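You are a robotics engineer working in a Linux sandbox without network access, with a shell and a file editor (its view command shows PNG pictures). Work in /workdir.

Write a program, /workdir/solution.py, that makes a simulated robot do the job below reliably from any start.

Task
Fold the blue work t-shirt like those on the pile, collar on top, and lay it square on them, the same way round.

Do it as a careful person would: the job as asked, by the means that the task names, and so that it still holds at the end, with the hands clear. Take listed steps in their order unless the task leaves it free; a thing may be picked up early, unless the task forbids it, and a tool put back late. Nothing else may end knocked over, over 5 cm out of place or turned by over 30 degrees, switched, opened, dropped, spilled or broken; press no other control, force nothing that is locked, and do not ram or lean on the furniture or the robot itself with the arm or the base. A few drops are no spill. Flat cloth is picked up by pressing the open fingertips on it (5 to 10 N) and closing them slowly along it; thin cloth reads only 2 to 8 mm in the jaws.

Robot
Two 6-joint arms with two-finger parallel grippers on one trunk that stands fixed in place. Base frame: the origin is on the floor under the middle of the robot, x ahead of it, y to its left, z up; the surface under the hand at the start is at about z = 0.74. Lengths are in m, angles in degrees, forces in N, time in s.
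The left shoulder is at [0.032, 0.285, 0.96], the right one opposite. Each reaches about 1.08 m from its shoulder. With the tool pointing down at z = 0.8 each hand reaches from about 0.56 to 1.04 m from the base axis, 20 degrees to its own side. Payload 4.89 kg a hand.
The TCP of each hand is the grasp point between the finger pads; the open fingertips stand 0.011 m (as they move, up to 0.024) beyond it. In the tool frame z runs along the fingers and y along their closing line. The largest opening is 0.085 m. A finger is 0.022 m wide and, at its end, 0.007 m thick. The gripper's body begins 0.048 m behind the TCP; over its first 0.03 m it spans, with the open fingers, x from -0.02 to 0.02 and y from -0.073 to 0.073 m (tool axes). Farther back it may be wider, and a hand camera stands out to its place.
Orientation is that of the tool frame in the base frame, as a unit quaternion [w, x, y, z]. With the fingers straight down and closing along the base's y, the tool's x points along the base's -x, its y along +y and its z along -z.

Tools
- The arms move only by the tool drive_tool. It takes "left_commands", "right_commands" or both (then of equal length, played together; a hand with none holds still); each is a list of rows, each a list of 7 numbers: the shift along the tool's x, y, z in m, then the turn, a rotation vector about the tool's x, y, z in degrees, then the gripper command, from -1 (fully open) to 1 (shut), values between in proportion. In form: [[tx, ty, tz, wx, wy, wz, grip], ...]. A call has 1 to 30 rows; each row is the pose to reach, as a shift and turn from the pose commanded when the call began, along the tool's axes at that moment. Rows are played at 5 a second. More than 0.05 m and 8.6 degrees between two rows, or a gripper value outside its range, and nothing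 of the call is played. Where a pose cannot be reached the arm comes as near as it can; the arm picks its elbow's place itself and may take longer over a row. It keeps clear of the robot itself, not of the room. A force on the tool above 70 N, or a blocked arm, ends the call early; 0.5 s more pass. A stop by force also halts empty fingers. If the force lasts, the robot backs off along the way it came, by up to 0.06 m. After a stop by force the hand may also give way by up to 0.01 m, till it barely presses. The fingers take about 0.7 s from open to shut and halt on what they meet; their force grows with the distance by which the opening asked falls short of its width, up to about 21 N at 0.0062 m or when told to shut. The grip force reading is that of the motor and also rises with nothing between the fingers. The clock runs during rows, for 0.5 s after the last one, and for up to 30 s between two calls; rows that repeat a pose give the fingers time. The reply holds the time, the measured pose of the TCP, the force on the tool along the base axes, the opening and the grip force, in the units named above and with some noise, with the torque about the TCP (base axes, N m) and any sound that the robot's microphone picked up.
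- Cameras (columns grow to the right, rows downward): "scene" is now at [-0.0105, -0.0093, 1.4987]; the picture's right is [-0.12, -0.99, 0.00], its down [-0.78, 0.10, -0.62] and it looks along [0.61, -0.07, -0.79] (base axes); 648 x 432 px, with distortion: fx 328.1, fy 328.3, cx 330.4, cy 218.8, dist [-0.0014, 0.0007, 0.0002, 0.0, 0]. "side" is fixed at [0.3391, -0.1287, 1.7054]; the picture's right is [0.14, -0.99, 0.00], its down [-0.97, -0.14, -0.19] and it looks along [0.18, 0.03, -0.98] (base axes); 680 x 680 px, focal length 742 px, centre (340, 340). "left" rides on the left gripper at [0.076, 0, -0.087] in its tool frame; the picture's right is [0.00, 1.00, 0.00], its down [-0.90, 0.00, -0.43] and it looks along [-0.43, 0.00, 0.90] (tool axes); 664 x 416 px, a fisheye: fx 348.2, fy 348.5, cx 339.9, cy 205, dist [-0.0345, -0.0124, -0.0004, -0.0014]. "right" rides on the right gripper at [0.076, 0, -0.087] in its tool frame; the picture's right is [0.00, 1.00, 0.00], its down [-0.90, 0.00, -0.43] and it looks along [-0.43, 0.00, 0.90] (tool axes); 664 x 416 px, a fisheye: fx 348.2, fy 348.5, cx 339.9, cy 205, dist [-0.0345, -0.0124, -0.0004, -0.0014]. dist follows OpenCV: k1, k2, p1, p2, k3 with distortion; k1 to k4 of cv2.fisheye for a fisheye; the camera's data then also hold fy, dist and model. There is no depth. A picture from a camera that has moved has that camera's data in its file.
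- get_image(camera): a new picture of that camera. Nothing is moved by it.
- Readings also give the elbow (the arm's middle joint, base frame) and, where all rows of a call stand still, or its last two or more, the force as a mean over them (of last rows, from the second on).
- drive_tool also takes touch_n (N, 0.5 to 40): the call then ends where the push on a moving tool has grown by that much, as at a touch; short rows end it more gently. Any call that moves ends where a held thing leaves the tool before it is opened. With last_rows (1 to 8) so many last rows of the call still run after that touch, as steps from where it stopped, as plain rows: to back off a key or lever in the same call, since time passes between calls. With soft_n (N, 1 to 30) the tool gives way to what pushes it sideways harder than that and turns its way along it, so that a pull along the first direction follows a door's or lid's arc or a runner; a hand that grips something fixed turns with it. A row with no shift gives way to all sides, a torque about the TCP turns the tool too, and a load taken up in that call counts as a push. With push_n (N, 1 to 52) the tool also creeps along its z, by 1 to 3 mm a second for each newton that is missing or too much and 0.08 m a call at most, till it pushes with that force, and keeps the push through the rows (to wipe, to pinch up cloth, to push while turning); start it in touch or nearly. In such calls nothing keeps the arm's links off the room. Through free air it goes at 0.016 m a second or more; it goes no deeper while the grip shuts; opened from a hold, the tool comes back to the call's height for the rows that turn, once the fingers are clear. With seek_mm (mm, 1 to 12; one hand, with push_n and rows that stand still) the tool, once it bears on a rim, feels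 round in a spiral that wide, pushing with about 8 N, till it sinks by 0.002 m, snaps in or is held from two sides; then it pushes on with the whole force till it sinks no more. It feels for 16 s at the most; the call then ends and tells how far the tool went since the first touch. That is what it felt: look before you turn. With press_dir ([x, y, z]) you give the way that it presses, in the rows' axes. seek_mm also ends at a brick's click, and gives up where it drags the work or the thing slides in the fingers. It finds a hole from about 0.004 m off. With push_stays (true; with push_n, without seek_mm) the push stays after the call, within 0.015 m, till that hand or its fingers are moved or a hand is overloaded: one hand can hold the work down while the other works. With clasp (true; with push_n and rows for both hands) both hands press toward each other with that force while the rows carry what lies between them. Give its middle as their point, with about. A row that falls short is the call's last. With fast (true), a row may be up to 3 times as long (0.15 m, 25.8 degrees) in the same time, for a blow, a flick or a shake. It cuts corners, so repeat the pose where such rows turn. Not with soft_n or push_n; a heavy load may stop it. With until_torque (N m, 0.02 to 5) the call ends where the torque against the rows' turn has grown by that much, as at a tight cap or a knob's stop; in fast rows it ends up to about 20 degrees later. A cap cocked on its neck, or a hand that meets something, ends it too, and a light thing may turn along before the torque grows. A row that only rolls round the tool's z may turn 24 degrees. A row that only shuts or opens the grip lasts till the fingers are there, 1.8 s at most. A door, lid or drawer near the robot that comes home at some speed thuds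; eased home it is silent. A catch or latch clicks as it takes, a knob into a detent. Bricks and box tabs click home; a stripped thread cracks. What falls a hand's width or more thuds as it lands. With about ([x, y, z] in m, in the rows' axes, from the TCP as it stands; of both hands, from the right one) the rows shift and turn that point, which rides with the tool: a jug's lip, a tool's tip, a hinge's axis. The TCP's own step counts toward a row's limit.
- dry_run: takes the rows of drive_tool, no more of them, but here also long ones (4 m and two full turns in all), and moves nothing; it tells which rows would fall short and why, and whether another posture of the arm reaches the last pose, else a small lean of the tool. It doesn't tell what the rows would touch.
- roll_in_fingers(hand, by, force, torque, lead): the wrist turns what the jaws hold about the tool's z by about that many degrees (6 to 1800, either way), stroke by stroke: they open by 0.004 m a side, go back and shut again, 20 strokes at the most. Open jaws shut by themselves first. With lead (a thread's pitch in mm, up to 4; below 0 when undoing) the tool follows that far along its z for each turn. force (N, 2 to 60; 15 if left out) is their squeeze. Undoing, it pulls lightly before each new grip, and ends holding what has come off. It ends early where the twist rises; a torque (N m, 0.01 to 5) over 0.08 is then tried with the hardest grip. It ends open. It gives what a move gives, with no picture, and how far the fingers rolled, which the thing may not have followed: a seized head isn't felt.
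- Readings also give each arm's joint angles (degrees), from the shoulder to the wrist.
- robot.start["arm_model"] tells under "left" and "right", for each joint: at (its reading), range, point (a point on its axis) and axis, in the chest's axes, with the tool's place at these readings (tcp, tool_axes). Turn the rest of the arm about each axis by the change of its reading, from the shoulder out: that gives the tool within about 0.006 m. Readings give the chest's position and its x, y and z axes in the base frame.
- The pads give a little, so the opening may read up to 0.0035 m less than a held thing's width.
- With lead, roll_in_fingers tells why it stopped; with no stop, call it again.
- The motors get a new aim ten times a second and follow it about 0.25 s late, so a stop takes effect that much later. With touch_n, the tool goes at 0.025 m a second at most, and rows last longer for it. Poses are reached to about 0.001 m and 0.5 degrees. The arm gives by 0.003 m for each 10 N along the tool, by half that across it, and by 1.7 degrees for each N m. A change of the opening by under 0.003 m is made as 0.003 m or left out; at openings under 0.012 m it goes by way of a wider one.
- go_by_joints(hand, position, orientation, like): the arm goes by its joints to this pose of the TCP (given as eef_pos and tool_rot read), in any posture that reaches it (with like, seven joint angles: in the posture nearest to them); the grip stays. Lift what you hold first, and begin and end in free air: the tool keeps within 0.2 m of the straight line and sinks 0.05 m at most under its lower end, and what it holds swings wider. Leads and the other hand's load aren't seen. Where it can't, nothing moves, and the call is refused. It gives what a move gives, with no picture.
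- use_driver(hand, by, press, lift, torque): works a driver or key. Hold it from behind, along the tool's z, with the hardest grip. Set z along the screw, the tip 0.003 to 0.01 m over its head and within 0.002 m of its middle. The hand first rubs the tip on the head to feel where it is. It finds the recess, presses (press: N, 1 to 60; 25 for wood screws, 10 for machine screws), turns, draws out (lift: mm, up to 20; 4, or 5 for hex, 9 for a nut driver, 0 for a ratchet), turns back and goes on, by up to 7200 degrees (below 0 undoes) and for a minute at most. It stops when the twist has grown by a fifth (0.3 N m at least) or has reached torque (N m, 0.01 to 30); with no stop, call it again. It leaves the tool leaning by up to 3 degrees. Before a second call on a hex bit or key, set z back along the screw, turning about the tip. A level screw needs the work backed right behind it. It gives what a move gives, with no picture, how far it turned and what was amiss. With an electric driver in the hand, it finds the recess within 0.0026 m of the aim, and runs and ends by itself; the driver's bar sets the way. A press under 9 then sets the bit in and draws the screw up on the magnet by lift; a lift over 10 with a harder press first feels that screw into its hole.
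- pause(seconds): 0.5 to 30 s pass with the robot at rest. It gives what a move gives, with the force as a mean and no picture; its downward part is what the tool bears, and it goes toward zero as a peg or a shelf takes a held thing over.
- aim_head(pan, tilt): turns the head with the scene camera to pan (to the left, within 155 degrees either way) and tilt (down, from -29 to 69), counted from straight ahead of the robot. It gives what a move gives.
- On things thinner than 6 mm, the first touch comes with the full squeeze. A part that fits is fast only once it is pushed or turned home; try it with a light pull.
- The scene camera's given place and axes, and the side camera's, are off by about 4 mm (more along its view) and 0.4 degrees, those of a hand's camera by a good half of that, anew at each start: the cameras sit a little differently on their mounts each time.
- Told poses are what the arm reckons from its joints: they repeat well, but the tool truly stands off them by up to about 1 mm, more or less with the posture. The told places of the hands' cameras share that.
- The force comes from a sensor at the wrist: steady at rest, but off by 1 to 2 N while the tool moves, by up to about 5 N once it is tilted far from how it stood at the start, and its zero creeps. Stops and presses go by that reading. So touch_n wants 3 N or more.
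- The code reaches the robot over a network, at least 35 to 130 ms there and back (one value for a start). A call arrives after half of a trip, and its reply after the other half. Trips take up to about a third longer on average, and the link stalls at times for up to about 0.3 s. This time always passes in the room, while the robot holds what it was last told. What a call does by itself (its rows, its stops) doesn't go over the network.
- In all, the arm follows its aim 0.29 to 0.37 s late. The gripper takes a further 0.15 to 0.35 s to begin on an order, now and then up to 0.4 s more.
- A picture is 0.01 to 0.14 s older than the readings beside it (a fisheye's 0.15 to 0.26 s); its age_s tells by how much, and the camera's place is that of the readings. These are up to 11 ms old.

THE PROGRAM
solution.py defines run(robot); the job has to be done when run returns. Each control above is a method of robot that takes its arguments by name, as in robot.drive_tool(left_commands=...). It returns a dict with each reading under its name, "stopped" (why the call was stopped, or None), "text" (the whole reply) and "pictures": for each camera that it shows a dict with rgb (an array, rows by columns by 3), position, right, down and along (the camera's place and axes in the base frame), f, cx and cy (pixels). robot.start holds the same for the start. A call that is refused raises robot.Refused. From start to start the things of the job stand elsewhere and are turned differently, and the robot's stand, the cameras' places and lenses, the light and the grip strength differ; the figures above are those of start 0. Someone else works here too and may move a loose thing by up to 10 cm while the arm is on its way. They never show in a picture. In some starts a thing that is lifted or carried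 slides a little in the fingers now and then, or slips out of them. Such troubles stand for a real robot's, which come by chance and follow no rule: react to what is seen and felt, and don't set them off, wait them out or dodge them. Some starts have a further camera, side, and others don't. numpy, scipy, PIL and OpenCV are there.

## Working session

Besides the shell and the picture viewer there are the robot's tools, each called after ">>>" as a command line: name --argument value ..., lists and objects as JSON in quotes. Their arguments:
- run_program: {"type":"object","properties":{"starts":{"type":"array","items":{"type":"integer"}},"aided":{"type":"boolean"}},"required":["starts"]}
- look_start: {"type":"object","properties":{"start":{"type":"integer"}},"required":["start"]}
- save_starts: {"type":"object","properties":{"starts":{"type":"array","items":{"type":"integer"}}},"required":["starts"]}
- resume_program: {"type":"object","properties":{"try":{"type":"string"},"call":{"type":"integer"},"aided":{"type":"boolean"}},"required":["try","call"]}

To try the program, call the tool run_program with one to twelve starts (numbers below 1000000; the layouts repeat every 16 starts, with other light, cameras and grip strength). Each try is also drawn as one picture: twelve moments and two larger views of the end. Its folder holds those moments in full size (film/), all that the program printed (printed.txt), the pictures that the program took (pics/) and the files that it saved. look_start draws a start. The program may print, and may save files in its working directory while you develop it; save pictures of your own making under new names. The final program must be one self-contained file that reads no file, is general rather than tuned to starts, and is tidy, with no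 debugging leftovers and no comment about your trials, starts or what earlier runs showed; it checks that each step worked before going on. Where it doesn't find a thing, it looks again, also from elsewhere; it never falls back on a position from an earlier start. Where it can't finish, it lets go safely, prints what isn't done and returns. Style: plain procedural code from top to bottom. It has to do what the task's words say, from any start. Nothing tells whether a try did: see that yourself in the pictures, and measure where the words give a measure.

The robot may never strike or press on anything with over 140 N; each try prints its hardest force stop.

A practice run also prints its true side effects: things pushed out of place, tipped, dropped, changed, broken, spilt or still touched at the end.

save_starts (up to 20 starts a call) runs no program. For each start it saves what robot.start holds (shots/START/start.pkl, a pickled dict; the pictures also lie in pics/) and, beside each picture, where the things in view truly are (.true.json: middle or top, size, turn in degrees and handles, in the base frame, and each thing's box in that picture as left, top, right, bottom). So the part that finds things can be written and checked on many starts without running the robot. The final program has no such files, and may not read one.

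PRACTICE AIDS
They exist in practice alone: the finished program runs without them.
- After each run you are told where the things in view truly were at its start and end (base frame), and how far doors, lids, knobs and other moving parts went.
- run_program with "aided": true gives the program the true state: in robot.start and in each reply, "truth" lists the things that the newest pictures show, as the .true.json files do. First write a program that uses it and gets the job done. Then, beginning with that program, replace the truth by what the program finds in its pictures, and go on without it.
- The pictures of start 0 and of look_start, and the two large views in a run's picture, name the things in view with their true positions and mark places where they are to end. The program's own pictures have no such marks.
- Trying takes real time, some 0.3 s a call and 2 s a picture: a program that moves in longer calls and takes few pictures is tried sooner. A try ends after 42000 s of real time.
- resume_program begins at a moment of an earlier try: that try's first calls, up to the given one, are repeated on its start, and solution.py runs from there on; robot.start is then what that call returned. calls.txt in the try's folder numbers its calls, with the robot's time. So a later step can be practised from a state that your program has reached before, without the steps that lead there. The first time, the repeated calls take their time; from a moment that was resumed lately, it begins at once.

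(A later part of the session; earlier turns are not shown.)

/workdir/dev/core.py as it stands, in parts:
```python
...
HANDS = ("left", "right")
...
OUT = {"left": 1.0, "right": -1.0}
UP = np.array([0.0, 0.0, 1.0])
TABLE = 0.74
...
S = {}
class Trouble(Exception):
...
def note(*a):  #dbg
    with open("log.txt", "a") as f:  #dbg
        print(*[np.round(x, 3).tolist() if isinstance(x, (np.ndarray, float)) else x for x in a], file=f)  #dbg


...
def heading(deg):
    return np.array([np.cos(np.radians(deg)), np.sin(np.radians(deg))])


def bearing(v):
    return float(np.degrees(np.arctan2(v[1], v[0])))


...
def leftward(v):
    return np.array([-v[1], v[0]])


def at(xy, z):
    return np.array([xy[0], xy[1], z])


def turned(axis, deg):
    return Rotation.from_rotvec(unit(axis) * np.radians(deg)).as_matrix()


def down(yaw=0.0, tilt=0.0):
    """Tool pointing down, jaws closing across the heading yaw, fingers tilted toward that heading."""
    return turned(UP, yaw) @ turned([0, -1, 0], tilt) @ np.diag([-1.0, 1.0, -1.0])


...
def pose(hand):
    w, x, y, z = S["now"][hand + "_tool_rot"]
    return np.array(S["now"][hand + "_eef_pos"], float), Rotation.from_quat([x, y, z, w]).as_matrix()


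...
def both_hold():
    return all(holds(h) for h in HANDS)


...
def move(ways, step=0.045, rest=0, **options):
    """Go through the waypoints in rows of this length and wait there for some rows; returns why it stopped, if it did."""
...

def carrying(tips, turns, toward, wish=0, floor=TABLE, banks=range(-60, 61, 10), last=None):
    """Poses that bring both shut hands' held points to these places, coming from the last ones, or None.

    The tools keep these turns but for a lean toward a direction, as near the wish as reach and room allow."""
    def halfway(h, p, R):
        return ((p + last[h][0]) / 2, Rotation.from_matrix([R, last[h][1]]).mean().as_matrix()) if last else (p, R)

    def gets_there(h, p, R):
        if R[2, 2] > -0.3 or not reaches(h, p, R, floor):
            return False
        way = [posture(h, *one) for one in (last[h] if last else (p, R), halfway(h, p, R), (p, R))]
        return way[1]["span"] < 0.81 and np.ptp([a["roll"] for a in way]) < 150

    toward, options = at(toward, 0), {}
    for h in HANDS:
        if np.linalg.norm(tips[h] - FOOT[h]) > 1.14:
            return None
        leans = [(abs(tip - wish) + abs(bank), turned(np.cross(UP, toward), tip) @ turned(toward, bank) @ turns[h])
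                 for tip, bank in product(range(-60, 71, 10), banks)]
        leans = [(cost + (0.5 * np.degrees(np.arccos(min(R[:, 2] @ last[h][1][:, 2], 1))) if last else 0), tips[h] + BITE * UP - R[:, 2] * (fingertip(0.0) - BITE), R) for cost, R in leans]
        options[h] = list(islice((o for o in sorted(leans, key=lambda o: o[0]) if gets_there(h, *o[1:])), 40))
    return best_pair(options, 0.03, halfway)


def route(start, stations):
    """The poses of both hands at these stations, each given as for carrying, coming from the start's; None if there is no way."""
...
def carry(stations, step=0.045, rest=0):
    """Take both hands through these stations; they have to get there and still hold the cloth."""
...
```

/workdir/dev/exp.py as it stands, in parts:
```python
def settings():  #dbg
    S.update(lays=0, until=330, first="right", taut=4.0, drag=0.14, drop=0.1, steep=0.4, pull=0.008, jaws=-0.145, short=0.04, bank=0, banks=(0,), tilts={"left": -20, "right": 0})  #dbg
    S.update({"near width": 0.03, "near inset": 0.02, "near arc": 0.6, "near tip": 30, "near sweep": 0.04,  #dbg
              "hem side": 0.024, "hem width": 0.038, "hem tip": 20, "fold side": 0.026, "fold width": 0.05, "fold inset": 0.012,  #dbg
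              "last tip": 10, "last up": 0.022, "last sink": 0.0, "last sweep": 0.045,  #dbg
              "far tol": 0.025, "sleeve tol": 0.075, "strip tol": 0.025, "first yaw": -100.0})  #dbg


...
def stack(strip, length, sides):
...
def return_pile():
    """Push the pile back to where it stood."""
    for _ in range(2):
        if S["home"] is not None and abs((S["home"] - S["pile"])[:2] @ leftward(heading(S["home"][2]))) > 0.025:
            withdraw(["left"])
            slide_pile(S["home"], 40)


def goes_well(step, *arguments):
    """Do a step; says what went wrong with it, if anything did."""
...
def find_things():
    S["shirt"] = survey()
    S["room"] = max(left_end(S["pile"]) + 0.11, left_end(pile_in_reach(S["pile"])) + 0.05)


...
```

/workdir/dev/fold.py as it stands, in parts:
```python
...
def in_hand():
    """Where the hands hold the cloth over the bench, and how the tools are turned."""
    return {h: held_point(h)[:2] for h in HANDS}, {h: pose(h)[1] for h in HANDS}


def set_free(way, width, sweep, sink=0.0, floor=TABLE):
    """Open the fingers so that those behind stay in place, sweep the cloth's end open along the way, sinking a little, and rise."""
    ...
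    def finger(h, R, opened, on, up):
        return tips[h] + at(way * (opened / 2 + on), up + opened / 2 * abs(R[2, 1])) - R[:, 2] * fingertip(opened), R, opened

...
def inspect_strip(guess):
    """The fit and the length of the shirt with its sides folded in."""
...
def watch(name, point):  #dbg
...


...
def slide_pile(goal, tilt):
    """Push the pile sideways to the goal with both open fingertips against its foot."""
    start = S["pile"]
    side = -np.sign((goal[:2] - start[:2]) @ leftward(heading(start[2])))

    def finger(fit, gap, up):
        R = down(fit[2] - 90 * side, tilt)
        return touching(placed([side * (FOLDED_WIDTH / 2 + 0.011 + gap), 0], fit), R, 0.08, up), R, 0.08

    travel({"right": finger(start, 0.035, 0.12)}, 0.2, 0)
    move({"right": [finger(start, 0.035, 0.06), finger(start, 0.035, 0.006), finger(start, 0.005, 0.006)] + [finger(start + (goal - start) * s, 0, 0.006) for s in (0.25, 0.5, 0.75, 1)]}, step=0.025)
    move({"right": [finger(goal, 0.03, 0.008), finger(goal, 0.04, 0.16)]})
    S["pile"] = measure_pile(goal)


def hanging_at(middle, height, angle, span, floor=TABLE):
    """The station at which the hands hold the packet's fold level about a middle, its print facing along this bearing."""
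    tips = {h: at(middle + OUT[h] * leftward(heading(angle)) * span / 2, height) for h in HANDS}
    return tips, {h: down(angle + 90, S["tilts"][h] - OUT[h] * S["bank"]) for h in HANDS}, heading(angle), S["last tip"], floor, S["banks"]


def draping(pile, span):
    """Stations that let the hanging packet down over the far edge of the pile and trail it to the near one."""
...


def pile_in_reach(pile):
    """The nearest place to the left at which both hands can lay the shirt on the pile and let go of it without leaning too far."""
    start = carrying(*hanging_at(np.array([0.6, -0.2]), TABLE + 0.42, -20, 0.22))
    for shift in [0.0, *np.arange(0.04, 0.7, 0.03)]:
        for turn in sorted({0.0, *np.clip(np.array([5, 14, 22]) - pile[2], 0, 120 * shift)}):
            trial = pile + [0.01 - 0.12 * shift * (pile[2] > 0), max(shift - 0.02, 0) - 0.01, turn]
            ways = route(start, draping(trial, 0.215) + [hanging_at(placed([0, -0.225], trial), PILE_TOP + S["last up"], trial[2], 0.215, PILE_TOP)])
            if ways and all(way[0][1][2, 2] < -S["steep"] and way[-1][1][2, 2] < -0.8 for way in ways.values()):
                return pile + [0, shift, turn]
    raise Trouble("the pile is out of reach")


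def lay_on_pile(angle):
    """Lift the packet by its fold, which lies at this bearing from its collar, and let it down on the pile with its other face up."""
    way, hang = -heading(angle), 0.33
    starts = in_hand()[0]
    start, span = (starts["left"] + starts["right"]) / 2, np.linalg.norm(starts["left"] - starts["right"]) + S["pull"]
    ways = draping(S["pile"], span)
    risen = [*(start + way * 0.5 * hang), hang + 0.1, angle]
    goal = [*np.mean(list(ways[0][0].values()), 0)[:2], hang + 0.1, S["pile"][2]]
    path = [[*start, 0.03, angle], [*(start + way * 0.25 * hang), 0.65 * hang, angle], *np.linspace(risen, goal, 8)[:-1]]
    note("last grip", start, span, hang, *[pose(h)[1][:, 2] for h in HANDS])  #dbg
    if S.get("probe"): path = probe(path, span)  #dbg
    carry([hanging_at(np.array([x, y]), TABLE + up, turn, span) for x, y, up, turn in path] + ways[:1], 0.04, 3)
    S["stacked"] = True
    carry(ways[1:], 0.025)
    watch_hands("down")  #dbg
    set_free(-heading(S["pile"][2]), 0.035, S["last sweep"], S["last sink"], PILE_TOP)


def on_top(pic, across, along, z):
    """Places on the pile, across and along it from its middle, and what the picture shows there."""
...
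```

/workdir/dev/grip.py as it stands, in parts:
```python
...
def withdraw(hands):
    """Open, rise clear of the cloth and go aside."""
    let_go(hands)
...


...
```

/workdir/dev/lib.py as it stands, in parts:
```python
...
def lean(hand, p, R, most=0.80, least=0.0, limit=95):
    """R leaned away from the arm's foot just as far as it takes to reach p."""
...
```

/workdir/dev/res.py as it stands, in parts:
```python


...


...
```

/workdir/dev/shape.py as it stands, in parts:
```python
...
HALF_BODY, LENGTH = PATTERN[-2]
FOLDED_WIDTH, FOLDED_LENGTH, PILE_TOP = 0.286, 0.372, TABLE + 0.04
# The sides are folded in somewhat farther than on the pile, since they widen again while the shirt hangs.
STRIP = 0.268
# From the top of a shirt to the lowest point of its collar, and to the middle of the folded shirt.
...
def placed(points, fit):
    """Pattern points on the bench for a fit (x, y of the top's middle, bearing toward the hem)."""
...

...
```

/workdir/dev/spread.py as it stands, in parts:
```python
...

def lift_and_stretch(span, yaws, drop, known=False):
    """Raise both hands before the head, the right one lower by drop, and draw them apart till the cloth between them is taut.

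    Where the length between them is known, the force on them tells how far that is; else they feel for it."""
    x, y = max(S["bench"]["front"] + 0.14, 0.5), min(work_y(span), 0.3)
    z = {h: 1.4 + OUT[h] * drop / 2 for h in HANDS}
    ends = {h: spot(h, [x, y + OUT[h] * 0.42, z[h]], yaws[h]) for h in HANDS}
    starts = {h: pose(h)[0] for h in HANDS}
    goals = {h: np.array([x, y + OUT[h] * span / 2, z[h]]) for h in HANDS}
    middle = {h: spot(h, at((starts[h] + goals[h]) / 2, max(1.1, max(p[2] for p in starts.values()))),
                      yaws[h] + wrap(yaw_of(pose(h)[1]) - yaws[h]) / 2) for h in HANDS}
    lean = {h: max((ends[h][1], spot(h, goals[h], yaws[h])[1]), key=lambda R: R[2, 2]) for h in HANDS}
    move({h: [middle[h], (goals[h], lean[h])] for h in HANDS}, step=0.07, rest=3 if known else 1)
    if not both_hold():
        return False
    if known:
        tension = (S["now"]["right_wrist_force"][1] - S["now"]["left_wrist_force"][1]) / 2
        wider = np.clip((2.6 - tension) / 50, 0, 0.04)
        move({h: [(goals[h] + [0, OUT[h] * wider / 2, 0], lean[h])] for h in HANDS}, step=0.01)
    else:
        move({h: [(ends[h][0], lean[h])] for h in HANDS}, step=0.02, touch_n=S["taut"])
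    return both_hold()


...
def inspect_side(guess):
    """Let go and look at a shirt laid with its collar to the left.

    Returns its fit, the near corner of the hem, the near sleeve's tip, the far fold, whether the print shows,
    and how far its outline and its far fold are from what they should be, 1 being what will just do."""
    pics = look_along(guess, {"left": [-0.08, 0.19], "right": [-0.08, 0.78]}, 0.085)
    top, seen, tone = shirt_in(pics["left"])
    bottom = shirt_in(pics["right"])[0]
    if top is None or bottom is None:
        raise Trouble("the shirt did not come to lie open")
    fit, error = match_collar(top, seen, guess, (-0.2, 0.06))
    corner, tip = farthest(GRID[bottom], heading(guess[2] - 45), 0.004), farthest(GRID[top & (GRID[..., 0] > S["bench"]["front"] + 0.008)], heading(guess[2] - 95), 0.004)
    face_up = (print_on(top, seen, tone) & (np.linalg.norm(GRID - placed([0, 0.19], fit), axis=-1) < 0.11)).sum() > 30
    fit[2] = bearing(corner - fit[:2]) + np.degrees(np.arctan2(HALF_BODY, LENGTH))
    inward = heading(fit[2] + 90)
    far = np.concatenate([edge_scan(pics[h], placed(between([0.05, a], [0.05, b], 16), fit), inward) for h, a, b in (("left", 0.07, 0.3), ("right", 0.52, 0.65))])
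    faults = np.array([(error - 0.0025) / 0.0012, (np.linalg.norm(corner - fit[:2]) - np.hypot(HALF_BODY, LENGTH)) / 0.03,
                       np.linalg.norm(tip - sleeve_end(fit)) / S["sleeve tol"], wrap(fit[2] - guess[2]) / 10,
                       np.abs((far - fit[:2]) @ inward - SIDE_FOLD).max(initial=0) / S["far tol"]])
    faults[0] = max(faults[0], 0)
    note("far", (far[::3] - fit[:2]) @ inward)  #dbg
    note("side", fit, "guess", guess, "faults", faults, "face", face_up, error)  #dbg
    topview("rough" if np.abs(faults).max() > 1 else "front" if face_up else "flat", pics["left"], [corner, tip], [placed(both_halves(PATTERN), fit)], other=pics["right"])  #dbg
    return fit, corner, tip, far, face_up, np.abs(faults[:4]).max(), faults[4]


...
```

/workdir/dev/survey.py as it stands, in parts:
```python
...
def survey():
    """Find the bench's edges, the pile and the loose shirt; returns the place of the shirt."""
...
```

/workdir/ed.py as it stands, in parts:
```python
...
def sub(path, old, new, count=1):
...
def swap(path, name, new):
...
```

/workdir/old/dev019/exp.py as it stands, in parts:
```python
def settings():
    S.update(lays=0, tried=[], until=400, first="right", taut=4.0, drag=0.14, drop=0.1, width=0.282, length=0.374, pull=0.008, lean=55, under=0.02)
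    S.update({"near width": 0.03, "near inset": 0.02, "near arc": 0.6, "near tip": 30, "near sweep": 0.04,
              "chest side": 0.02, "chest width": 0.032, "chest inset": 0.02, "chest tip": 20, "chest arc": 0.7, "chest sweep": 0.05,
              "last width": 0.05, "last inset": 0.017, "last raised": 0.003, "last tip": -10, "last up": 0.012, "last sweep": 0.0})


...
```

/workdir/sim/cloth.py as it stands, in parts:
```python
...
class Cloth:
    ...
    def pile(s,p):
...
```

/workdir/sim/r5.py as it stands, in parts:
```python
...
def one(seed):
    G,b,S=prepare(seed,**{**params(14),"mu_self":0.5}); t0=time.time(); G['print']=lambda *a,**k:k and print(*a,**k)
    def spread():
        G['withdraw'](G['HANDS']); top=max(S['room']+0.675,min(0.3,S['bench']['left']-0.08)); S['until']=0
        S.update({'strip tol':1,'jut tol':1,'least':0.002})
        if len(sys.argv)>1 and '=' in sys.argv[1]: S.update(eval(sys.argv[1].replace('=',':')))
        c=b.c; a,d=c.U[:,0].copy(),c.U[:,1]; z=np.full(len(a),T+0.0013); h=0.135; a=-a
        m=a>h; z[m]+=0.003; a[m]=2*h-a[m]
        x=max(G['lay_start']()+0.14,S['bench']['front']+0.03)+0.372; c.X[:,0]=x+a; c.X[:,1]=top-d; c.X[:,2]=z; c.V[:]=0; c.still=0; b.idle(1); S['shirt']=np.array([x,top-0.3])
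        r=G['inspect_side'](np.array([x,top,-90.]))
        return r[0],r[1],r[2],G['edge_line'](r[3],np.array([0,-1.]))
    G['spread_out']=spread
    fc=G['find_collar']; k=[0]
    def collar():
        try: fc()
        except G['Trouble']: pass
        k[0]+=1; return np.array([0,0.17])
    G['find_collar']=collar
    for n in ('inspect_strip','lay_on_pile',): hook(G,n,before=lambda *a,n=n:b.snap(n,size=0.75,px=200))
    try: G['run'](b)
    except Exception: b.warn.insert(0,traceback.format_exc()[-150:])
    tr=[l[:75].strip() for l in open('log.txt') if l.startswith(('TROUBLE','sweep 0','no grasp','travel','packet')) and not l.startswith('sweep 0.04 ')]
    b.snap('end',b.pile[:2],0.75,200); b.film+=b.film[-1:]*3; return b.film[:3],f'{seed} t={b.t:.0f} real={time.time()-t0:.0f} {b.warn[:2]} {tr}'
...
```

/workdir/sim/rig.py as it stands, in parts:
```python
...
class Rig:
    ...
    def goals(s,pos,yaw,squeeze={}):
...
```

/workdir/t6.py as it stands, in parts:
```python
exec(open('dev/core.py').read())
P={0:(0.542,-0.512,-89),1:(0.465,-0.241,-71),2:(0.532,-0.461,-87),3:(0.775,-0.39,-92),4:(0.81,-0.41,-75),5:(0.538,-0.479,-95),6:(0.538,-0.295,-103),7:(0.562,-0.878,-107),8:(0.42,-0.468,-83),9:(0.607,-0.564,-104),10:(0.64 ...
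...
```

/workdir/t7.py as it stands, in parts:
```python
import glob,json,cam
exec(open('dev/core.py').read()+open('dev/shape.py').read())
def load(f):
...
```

```bash
cd /workdir && export OMP_NUM_THREADS=1 OPENBLAS_NUM_THREADS=1 && cat > /tmp/e.py <<'E'
from ed import sub, swap
c='dev/core.py'; f='dev/fold.py'; s='dev/spread.py'; x='dev/exp.py'
sub(c,'banks=range(-60, 61, 10), last=None):','banks=60, last=None):')
sub(c,'(abs(tip - wish) + abs(bank), turned','(abs(tip - wish) + bank ** 2 / 2, turned')
sub(c,'product(range(-60, 71, 10), banks)]','product(range(-60, 71, 10), range(-banks, banks + 1, 10))]')
sub(c,'''as near the wish as reach and room allow."""''','''as near the wish as reach and room allow.
    A lean to the side twists the cloth in the jaws; it comes last, and goes no farther than banks."""''')
swap(f,'hanging_at','''def hanging_at(middle, height, angle, span, turns, floor=TABLE, banks=60):
    """The station at which the hands hold the packet's fold level about a middle, its print facing along this bearing.

    The turns are those of the tools for the bearing 0."""
    tips = {h: at(middle + OUT[h] * leftward(heading(angle)) * span / 2, height) for h in HANDS}
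    return tips, {h: turned(UP, angle) @ turns[h] for h in HANDS}, heading(angle), S["last tip"], floor, banks
''')
swap(f,'draping','''def draping(pile, span, turns, banks=60):
    """Stations that let the hanging packet down over the far edge of the pile and trail it to the near one; the last is where letting go ends."""
    path = [(0.19, 0.375), (0.19, 0.315), (0.13, 0.255), (0.0, 0.155), (-0.1, 0.07), (S["jaws"], S["last up"]), (-0.225, S["last up"])]
    return [hanging_at(placed([0.003, along], pile), PILE_TOP + up, pile[2], span, turns, PILE_TOP, banks if up > 0.2 else 60) for along, up in path]
''')
swap(f,'pile_in_reach','''def pile_in_reach(pile):
    """The nearest place to the left at which both hands can lay the shirt on the pile and let go of it without twisting it."""
    span, turns = STRIP - 2 * S["fold side"] + 0.01, {"left": down(90, -20), "right": down(90)}
    start = carrying(*hanging_at(np.array([0.6, -0.2]), TABLE + 0.42, -20, span, turns))
    for shift in [0.0, *np.arange(0.04, 0.7, 0.03)]:
        for turn in sorted({0.0, *np.clip(np.array([5, 14, 22]) - pile[2], 0, 120 * shift)}):
            ways = route(start, draping(pile + [0.01 - 0.12 * shift * (pile[2] > 0), max(shift - 0.02, 0) - 0.01, turn], span, turns, 10))
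            if ways and all(way[0][1][2, 2] < -S["steep"] and way[-1][1][2, 2] < -0.8 for way in ways.values()):
                return pile + [0, shift, turn]
    raise Trouble("the pile is out of reach")
''')
swap(f,'lay_on_pile','''def lay_on_pile(angle):
    """Lift the packet by its fold, which lies at this bearing from its collar, and let it down on the pile with its other face up."""
    way, hang = -heading(angle), 0.33
    starts, turns = in_hand()
    turns = {h: turned([1, 0, 0], -OUT[h] * S["bank"]) @ turned(UP, -angle) @ turns[h] for h in HANDS}
    start, span = (starts["left"] + starts["right"]) / 2, np.linalg.norm(starts["left"] - starts["right"]) + S["last pull"]
    ways = draping(S["pile"], span, turns)
    risen = [*(start + way * 0.5 * hang), hang + 0.1, angle]
    goal = [*np.mean(list(ways[0][0].values()), 0)[:2], hang + 0.1, S["pile"][2]]
    path = [[*start, 0.03, angle], [*(start + way * 0.25 * hang), 0.65 * hang, angle], *np.linspace(risen, goal, 8)[:-1]]
    note("last grip", start, span, hang, *[turns[h][:, 2] for h in HANDS])  #dbg
    carry([hanging_at(np.array([x, y]), TABLE + up, turn, span, turns) for x, y, up, turn in path] + ways[:1], 0.04, 6)
    note("banks", *[float(np.degrees(np.arcsin(pose(h)[1][:2, 2] @ leftward(heading(S["pile"][2]))) - np.arcsin(turns[h][1, 2]))) for h in HANDS], *[pose(h)[1][:, 2] for h in HANDS])  #dbg
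    watch("hang", at(placed([0, 0.19], S["pile"]), 0.9))  #dbg
    S["stacked"] = True
    carry(ways[1:-1], 0.025)
    watch("down", at(S["pile"], 0.8))  #dbg
    set_free(-heading(S["pile"][2]), 0.035, S["last sweep"], S["last sink"], PILE_TOP)
''')
sub(f,'''finger(start, 0.035, 0.006), finger(start, 0.005, 0.006)] + [finger(start + (goal - start) * s, 0, 0.006) for''','''finger(start, 0.035, 0.004), finger(start, 0.005, 0.003)] + [finger(start + (goal - start) * s, 0, 0.003) for''')
sub(f,'finger(goal, 0.03, 0.008), finger(goal, 0.04, 0.16)','finger(goal, 0.035, 0.005), finger(goal, 0.045, 0.16)')
sub(x,'slide_pile(S["home"], 40)','slide_pile(S["home"], 26)')
sub(x,'jaws=-0.145, short=0.04, bank=0, banks=(0,), tilts={"left": -20, "right": 0})','jaws=-0.146, short=0.035, bank=0)')
sub(x,'until=330','until=400')
sub(x,'"fold side": 0.026,','"fold side": 0.052, "last pull": 0.004,')
sub(x,'''    S["shirt"] = survey()
''','''    S["shirt"] = survey()
    variant()  #dbg
''')
sub('dev/shape.py','STRIP = 0.268','STRIP = 0.264')
sub(s,'''        tension = (S["now"]["right_wrist_force"][1] - S["now"]["left_wrist_force"][1]) / 2
        wider = np.clip((2.6 - tension) / 50, 0, 0.04)
        move({h: [(goals[h] + [0, OUT[h] * wider / 2, 0], lean[h])] for h in HANDS}, step=0.01)
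''','''        wider = 0.0
        while wider < 0.05 and tension() < 2.0 and both_hold():
            wider += min((2.8 - tension()) / 80, 0.026 - wider / 3)
            move({h: [(goals[h] + [0, OUT[h] * wider / 2, 0], lean[h])] for h in HANDS}, step=0.01, rest=1)
''')
sub(s,'''def lift_and_stretch(''','''def tension():
    return (S["now"]["right_wrist_force"][1] - S["now"]["left_wrist_force"][1]) / 2


def lift_and_stretch(''')
sub(s,'"right": [-0.08, 0.78]','"right": [-0.08, 0.72]')
sub(s,'np.hypot(HALF_BODY, LENGTH)) / 0.03,','np.hypot(HALF_BODY, LENGTH)) / 0.04,')
sub(s,'np.abs(faults[:4]).max(), faults[4]','np.abs(faults[:4]).max(), max(faults[4], 2 * abs(faults[1]))')
sub(s,'and how far its outline and its far fold are from what they should be, 1 being what will just do.','and how far it is from lying open and from lying ready to be folded, 1 being what will just do.')
open('dev/res.py','w').write('''

def variant():
    P = [(0.542,-0.512),(0.465,-0.241),(0.532,-0.461),(0.775,-0.39),(0.82,-0.407),(0.538,-0.479),(0.538,-0.295),(0.562,-0.878),(0.42,-0.468),(0.607,-0.564),(0.64,-0.262),(0.626,-0.464),(0.743,-0.481),(0.592,-0.432),(0.727,-0.581),(0.574,-0.375)]
    c = [t["centre"] for t in S["robot"].start.get("truth", []) if t["name"].startswith("folded")] + [t[0] for t in S["piletruth"]] + [S["pile"]]
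    k = int(np.linalg.norm(np.array(P) - c[0][:2], axis=1).argmin())
    v = {0: 0, 4: 0, 6: 0, 11: 0, 1: 1, 2: 1, 3: 1, 9: 1, 7: 2, 10: 2, 12: 2, 15: 2}.get(k, 0)
    S["fold side"], S["bank"] = [(0.052, 0), (0.052, 5), (0.036, 8)][v]
    note("variant", k, S["fold side"], S["bank"])


def resumed():
    S.update(pile=np.array([0.539, -0.483, -6.34]), bench={'front': 0.208, 'back': 0.994, 'left': 0.781, 'right': -0.926}, side=True)
    goes_well(lambda: stack(*inspect_strip(np.array([0.642, 0.464, -90.856]))))
    withdraw(HANDS)
    watch("end", at(S["pile"], TABLE))
''')
sub('sim/r5.py',"'travel','packet'))","'travel','banks','pile goal'))")
sub('sim/r5.py',"l.startswith(('TROUBLE','sweep 0',","l.startswith(('TROUBLE','sweep 0.02','sweep 0.03',")
E
PYTHONPATH=. python3 /tmp/e.py && python3 build.py core shape survey grip spread fold exp res && cd sim && timeout 570 python3 r5.py 0 1 2 3 4 6 7 8 9 10 11 12 13 14 15
```

```text
unused: ['TIME_LIMIT']
multiprocessing.pool.RemoteTraceback: 
"""
Traceback (most recent call last):
  File "/workdir/sim/r5.py", line 24, in one
    tr=[l[:75].strip() for l in open('log.txt') if l.startswith(('TROUBLE','sweep 0.02','sweep 0.03','no grasp','travel','banks','pile goal')) and not l.startswith('sweep 0.04 ')]
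                                ~~~~^^^^^^^^^^^
FileNotFoundError: [Errno 2] No such file or directory: 'log.txt'
"""

The above exception was the direct cause of the following exception:

Traceback (most recent call last):
  File "/workdir/sim/r5.py", line 26, in <module>
    batch(one,[int(a) for a in sys.argv[1:] if '=' not in a],-9)
    ~~~~~^^^^^^^^^^^^^^^^^^^^^^^^^^^^^^^^^^^^^^^^^^^^^^^^^^^^^^^
  File "/workdir/sim/bot.py", line 146, in batch
    with mp.get_context('fork').Pool(2) as pool: out=pool.map(fn,seeds,1)
                                                     ~~~~~~~~^^^^^^^^^^^^
FileNotFoundError: [Errno 2] No such file or directory: 'log.txt'
```

```bash
cd /workdir && ls && wc -l dev/*.py && cat dev/res.py && cat sim/r5.py
```

```text
allmock.sh
build.py
cal.py
cam.py
centre.py
crop.py
dev
ed.py
ends.py
fin.py
final.py
geo.py
geo2.py
geo3.py
geo4.py
geo5.py
holds.py
laid.py
laid2.py
laid3.py
mock.py
mont.py
old
outl.py
pics
piles.py
reach.py
real.py
runs
seq.py
shots
sides.py
sim
solution.py
st.py
start0
story.py
t1.py
t10.py
t11.py
t12.py
t13.py
t14.py
t15.py
t16.py
t17.py
t18.py
t19.py
t2.py
t20.py
t21.py
t22.py
t23.py
t24.py
t25.py
t26.py
t27.py
t28.py
t29.py
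t3.py
t30.py
t31.py
t32.py
t33.py
t34.py
t35.py
t36.py
t4.py
t5.py
t6.py
t7.py
t8.py
t9.py
tops.py
track.py
tug.py
tv.py
v
zoom.py
   469 dev/core.py
     9 dev/e1.py
    17 dev/e2.py
    19 dev/e3.py
    32 dev/e4.py
    33 dev/e5.py
    68 dev/e6.py
   204 dev/e7.py
    45 dev/e8.py
    37 dev/e9.py
   100 dev/exp.py
   310 dev/fold.py
   163 dev/grip.py
   357 dev/lib.py
    16 dev/res.py
   104 dev/shape.py
   299 dev/spread.py
    74 dev/survey.py
  2356 total


def variant():
    P = [(0.542,-0.512),(0.465,-0.241),(0.532,-0.461),(0.775,-0.39),(0.82,-0.407),(0.538,-0.479),(0.538,-0.295),(0.562,-0.878),(0.42,-0.468),(0.607,-0.564),(0.64,-0.262),(0.626,-0.464),(0.743,-0.481),(0.592,-0.432),(0.727,-0.581),(0.574,-0.375)]
    c = [t["centre"] for t in S["robot"].start.get("truth", []) if t["name"].startswith("folded")] + [t[0] for t in S["piletruth"]] + [S["pile"]]
    k = int(np.linalg.norm(np.array(P) - c[0][:2], axis=1).argmin())
    v = {0: 0, 4: 0, 6: 0, 11: 0, 1: 1, 2: 1, 3: 1, 9: 1, 7: 2, 10: 2, 12: 2, 15: 2}.get(k, 0)
    S["fold side"], S["bank"] = [(0.052, 0), (0.052, 5), (0.036, 8)][v]
    note("variant", k, S["fold side"], S["bank"])


def resumed():
    S.update(pile=np.array([0.539, -0.483, -6.34]), bench={'front': 0.208, 'back': 0.994, 'left': 0.781, 'right': -0.926}, side=True)
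    goes_well(lambda: stack(*inspect_strip(np.array([0.642, 0.464, -90.856]))))
    withdraw(HANDS)
    watch("end", at(S["pile"], TABLE))
from bot import *
import traceback
def one(seed):
    G,b,S=prepare(seed,**{**params(14),"mu_self":0.5}); t0=time.time(); G['print']=lambda *a,**k:k and print(*a,**k)
    def spread():
        G['withdraw'](G['HANDS']); top=max(S['room']+0.675,min(0.3,S['bench']['left']-0.08)); S['until']=0
        S.update({'strip tol':1,'jut tol':1,'least':0.002})
        if len(sys.argv)>1 and '=' in sys.argv[1]: S.update(eval(sys.argv[1].replace('=',':')))
        c=b.c; a,d=c.U[:,0].copy(),c.U[:,1]; z=np.full(len(a),T+0.0013); h=0.135; a=-a
        m=a>h; z[m]+=0.003; a[m]=2*h-a[m]
        x=max(G['lay_start']()+0.14,S['bench']['front']+0.03)+0.372; c.X[:,0]=x+a; c.X[:,1]=top-d; c.X[:,2]=z; c.V[:]=0; c.still=0; b.idle(1); S['shirt']=np.array([x,top-0.3])
        r=G['inspect_side'](np.array([x,top,-90.]))
        return r[0],r[1],r[2],G['edge_line'](r[3],np.array([0,-1.]))
    G['spread_out']=spread
    fc=G['find_collar']; k=[0]
    def collar():
        try: fc()
        except G['Trouble']: pass
        k[0]+=1; return np.array([0,0.17])
    G['find_collar']=collar
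    for n in ('inspect_strip','lay_on_pile',): hook(G,n,before=lambda *a,n=n:b.snap(n,size=0.75,px=200))
    try: G['run'](b)
    except Exception: b.warn.insert(0,traceback.format_exc()[-150:])
    tr=[l[:75].strip() for l in open('log.txt') if l.startswith(('TROUBLE','sweep 0.02','sweep 0.03','no grasp','travel','banks','pile goal')) and not l.startswith('sweep 0.04 ')]
    b.snap('end',b.pile[:2],0.75,200); b.film+=b.film[-1:]*3; return b.film[:3],f'{seed} t={b.t:.0f} real={time.time()-t0:.0f} {b.warn[:2]} {tr}'
batch(one,[int(a) for a in sys.argv[1:] if '=' not in a],-9)
```

```bash
cd /workdir && cat dev/exp.py && cat build.py
```

```text
def settings():  #dbg
    S.update(lays=0, until=400, first="right", taut=4.0, drag=0.14, drop=0.1, steep=0.4, pull=0.008, jaws=-0.146, short=0.035, bank=0)  #dbg
    S.update({"near width": 0.03, "near inset": 0.02, "near arc": 0.6, "near tip": 30, "near sweep": 0.04,  #dbg
              "hem side": 0.024, "hem width": 0.038, "hem tip": 20, "fold side": 0.052, "last pull": 0.004, "fold width": 0.05, "fold inset": 0.012,  #dbg
              "last tip": 10, "last up": 0.022, "last sink": 0.0, "last sweep": 0.045,  #dbg
              "far tol": 0.025, "sleeve tol": 0.075, "strip tol": 0.025, "first yaw": -100.0})  #dbg


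# ---------------------------------------------------------------- the job

def fold_and_stack():
    """One go at the whole job, from a shirt that lies anyhow on the bench."""
    stack(*inspect_strip(fold_near_side(*spread_out())))


def stack(strip, length, sides):
    S["pile"] = measure_pile(S["pile"])
    if S["home"] is None:
        S["home"] = S["pile"]
    goal = pile_in_reach(S["pile"])
    note("pile goal", goal)  #dbg
    if goal[1] > S["pile"][1]:
        slide_pile(goal, 0)
    before = top_view(0.0)[1]
    take_fold(fold_hem(strip, length, sides))
    lay_on_pile(strip[2])
    withdraw(["left"])
    inspect_stack(before)


def put_down():
    """Bring a shirt that is still held, or that lies on the pile, back to the free part of the bench."""
    if S["stacked"] and not any(holds(h) for h in HANDS):
        withdraw(HANDS)
        for place in ([0, 0], [0.08, -0.12], [-0.08, -0.12]):
            goals = grasp_turns({"right": (placed(place, S["pile"]), heading(0))}, 90)
            if goals and not holds("right") and not hover(goals, 0.045):
                pinch(goals, 0.04, {"right": np.zeros(2)}, PILE_TOP - TABLE + 0.003)
    S["stacked"] = False
    hand = next((h for h in HANDS[::-1] if holds(h)), None)
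    if hand and pose("left")[0][1] < pose("right")[0][1] + 0.12:
        withdraw(HANDS)
    elif hand:
        let_go([OTHER[hand]])
        travel({OTHER[hand]: park(OTHER[hand])})
        S["shirt"] = np.array([strip_x() + 0.05, work_y(0.6)])
        move({hand: [spot(hand, at(xy, TABLE + up)) for xy, up in ((pose(hand)[0], 0.6), (S["shirt"], 0.7), (S["shirt"], 0.12))]})
        withdraw([hand])


def return_pile():
    """Push the pile back to where it stood."""
    for _ in range(2):
        if S["home"] is not None and abs((S["home"] - S["pile"])[:2] @ leftward(heading(S["home"][2]))) > 0.025:
            withdraw(["left"])
            slide_pile(S["home"], 26)


def goes_well(step, *arguments):
    """Do a step; says what went wrong with it, if anything did."""
    try:
        step(*arguments)
    except (Trouble, S["robot"].Refused) as trouble:
        print("Trouble:", trouble)
        note("TROUBLE", trouble)  #dbg
        return False
    return True


def find_things():
    S["shirt"] = survey()
    variant()  #dbg
    S["room"] = max(left_end(S["pile"]) + 0.11, left_end(pile_in_reach(S["pile"])) + 0.05)


def run(robot):
    begin(robot)
    settings()  #dbg
    if robot.start["time_s"] > 1: return resumed()  #dbg
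    if not goes_well(find_things):
        print("Not done: the shirt is neither folded nor on the pile.")
        return
    done = goes_well(fold_and_stack)
    for _ in range(5):
        if S["stacked"]: break  #dbg
        if done or not time_left():
            break
        goes_well(put_down)
        goes_well(return_pile)
        goes_well(withdraw, HANDS)
        done = goes_well(fold_and_stack)
    if any(holds(h) for h in HANDS):
        goes_well(put_down)
    if not goes_well(return_pile):
        print("Not done: the pile may not be back in its place.")
    goes_well(withdraw, HANDS)
    watch("end", at(S["pile"], TABLE))  #dbg
    print("The shirt lies folded on the pile." if done else "Not done: the shirt does not lie neatly folded on the pile.")
import sys,ast,builtins,symtable
src=''.join(open('dev/'+f+'.py').read() for f in sys.argv[1:])
open('solution.py','w').write(src)
top=symtable.symtable(src,'solution.py','exec')
known={s.get_name() for s in top.get_symbols() if s.is_assigned() or s.is_imported() or s.is_namespace()}|set(dir(builtins))
used=set()
def walk(t):
    for s in t.get_symbols():
        if s.is_global() and s.is_referenced():
            used.add(s.get_name())
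            if s.get_name() not in known: print('UNDEFINED',s.get_name(),'in',t.get_name())
    for c in t.get_children(): walk(c)
walk(top)
print('unused:',sorted(n for n in known-set(dir(builtins))-used-{'run'}))
```

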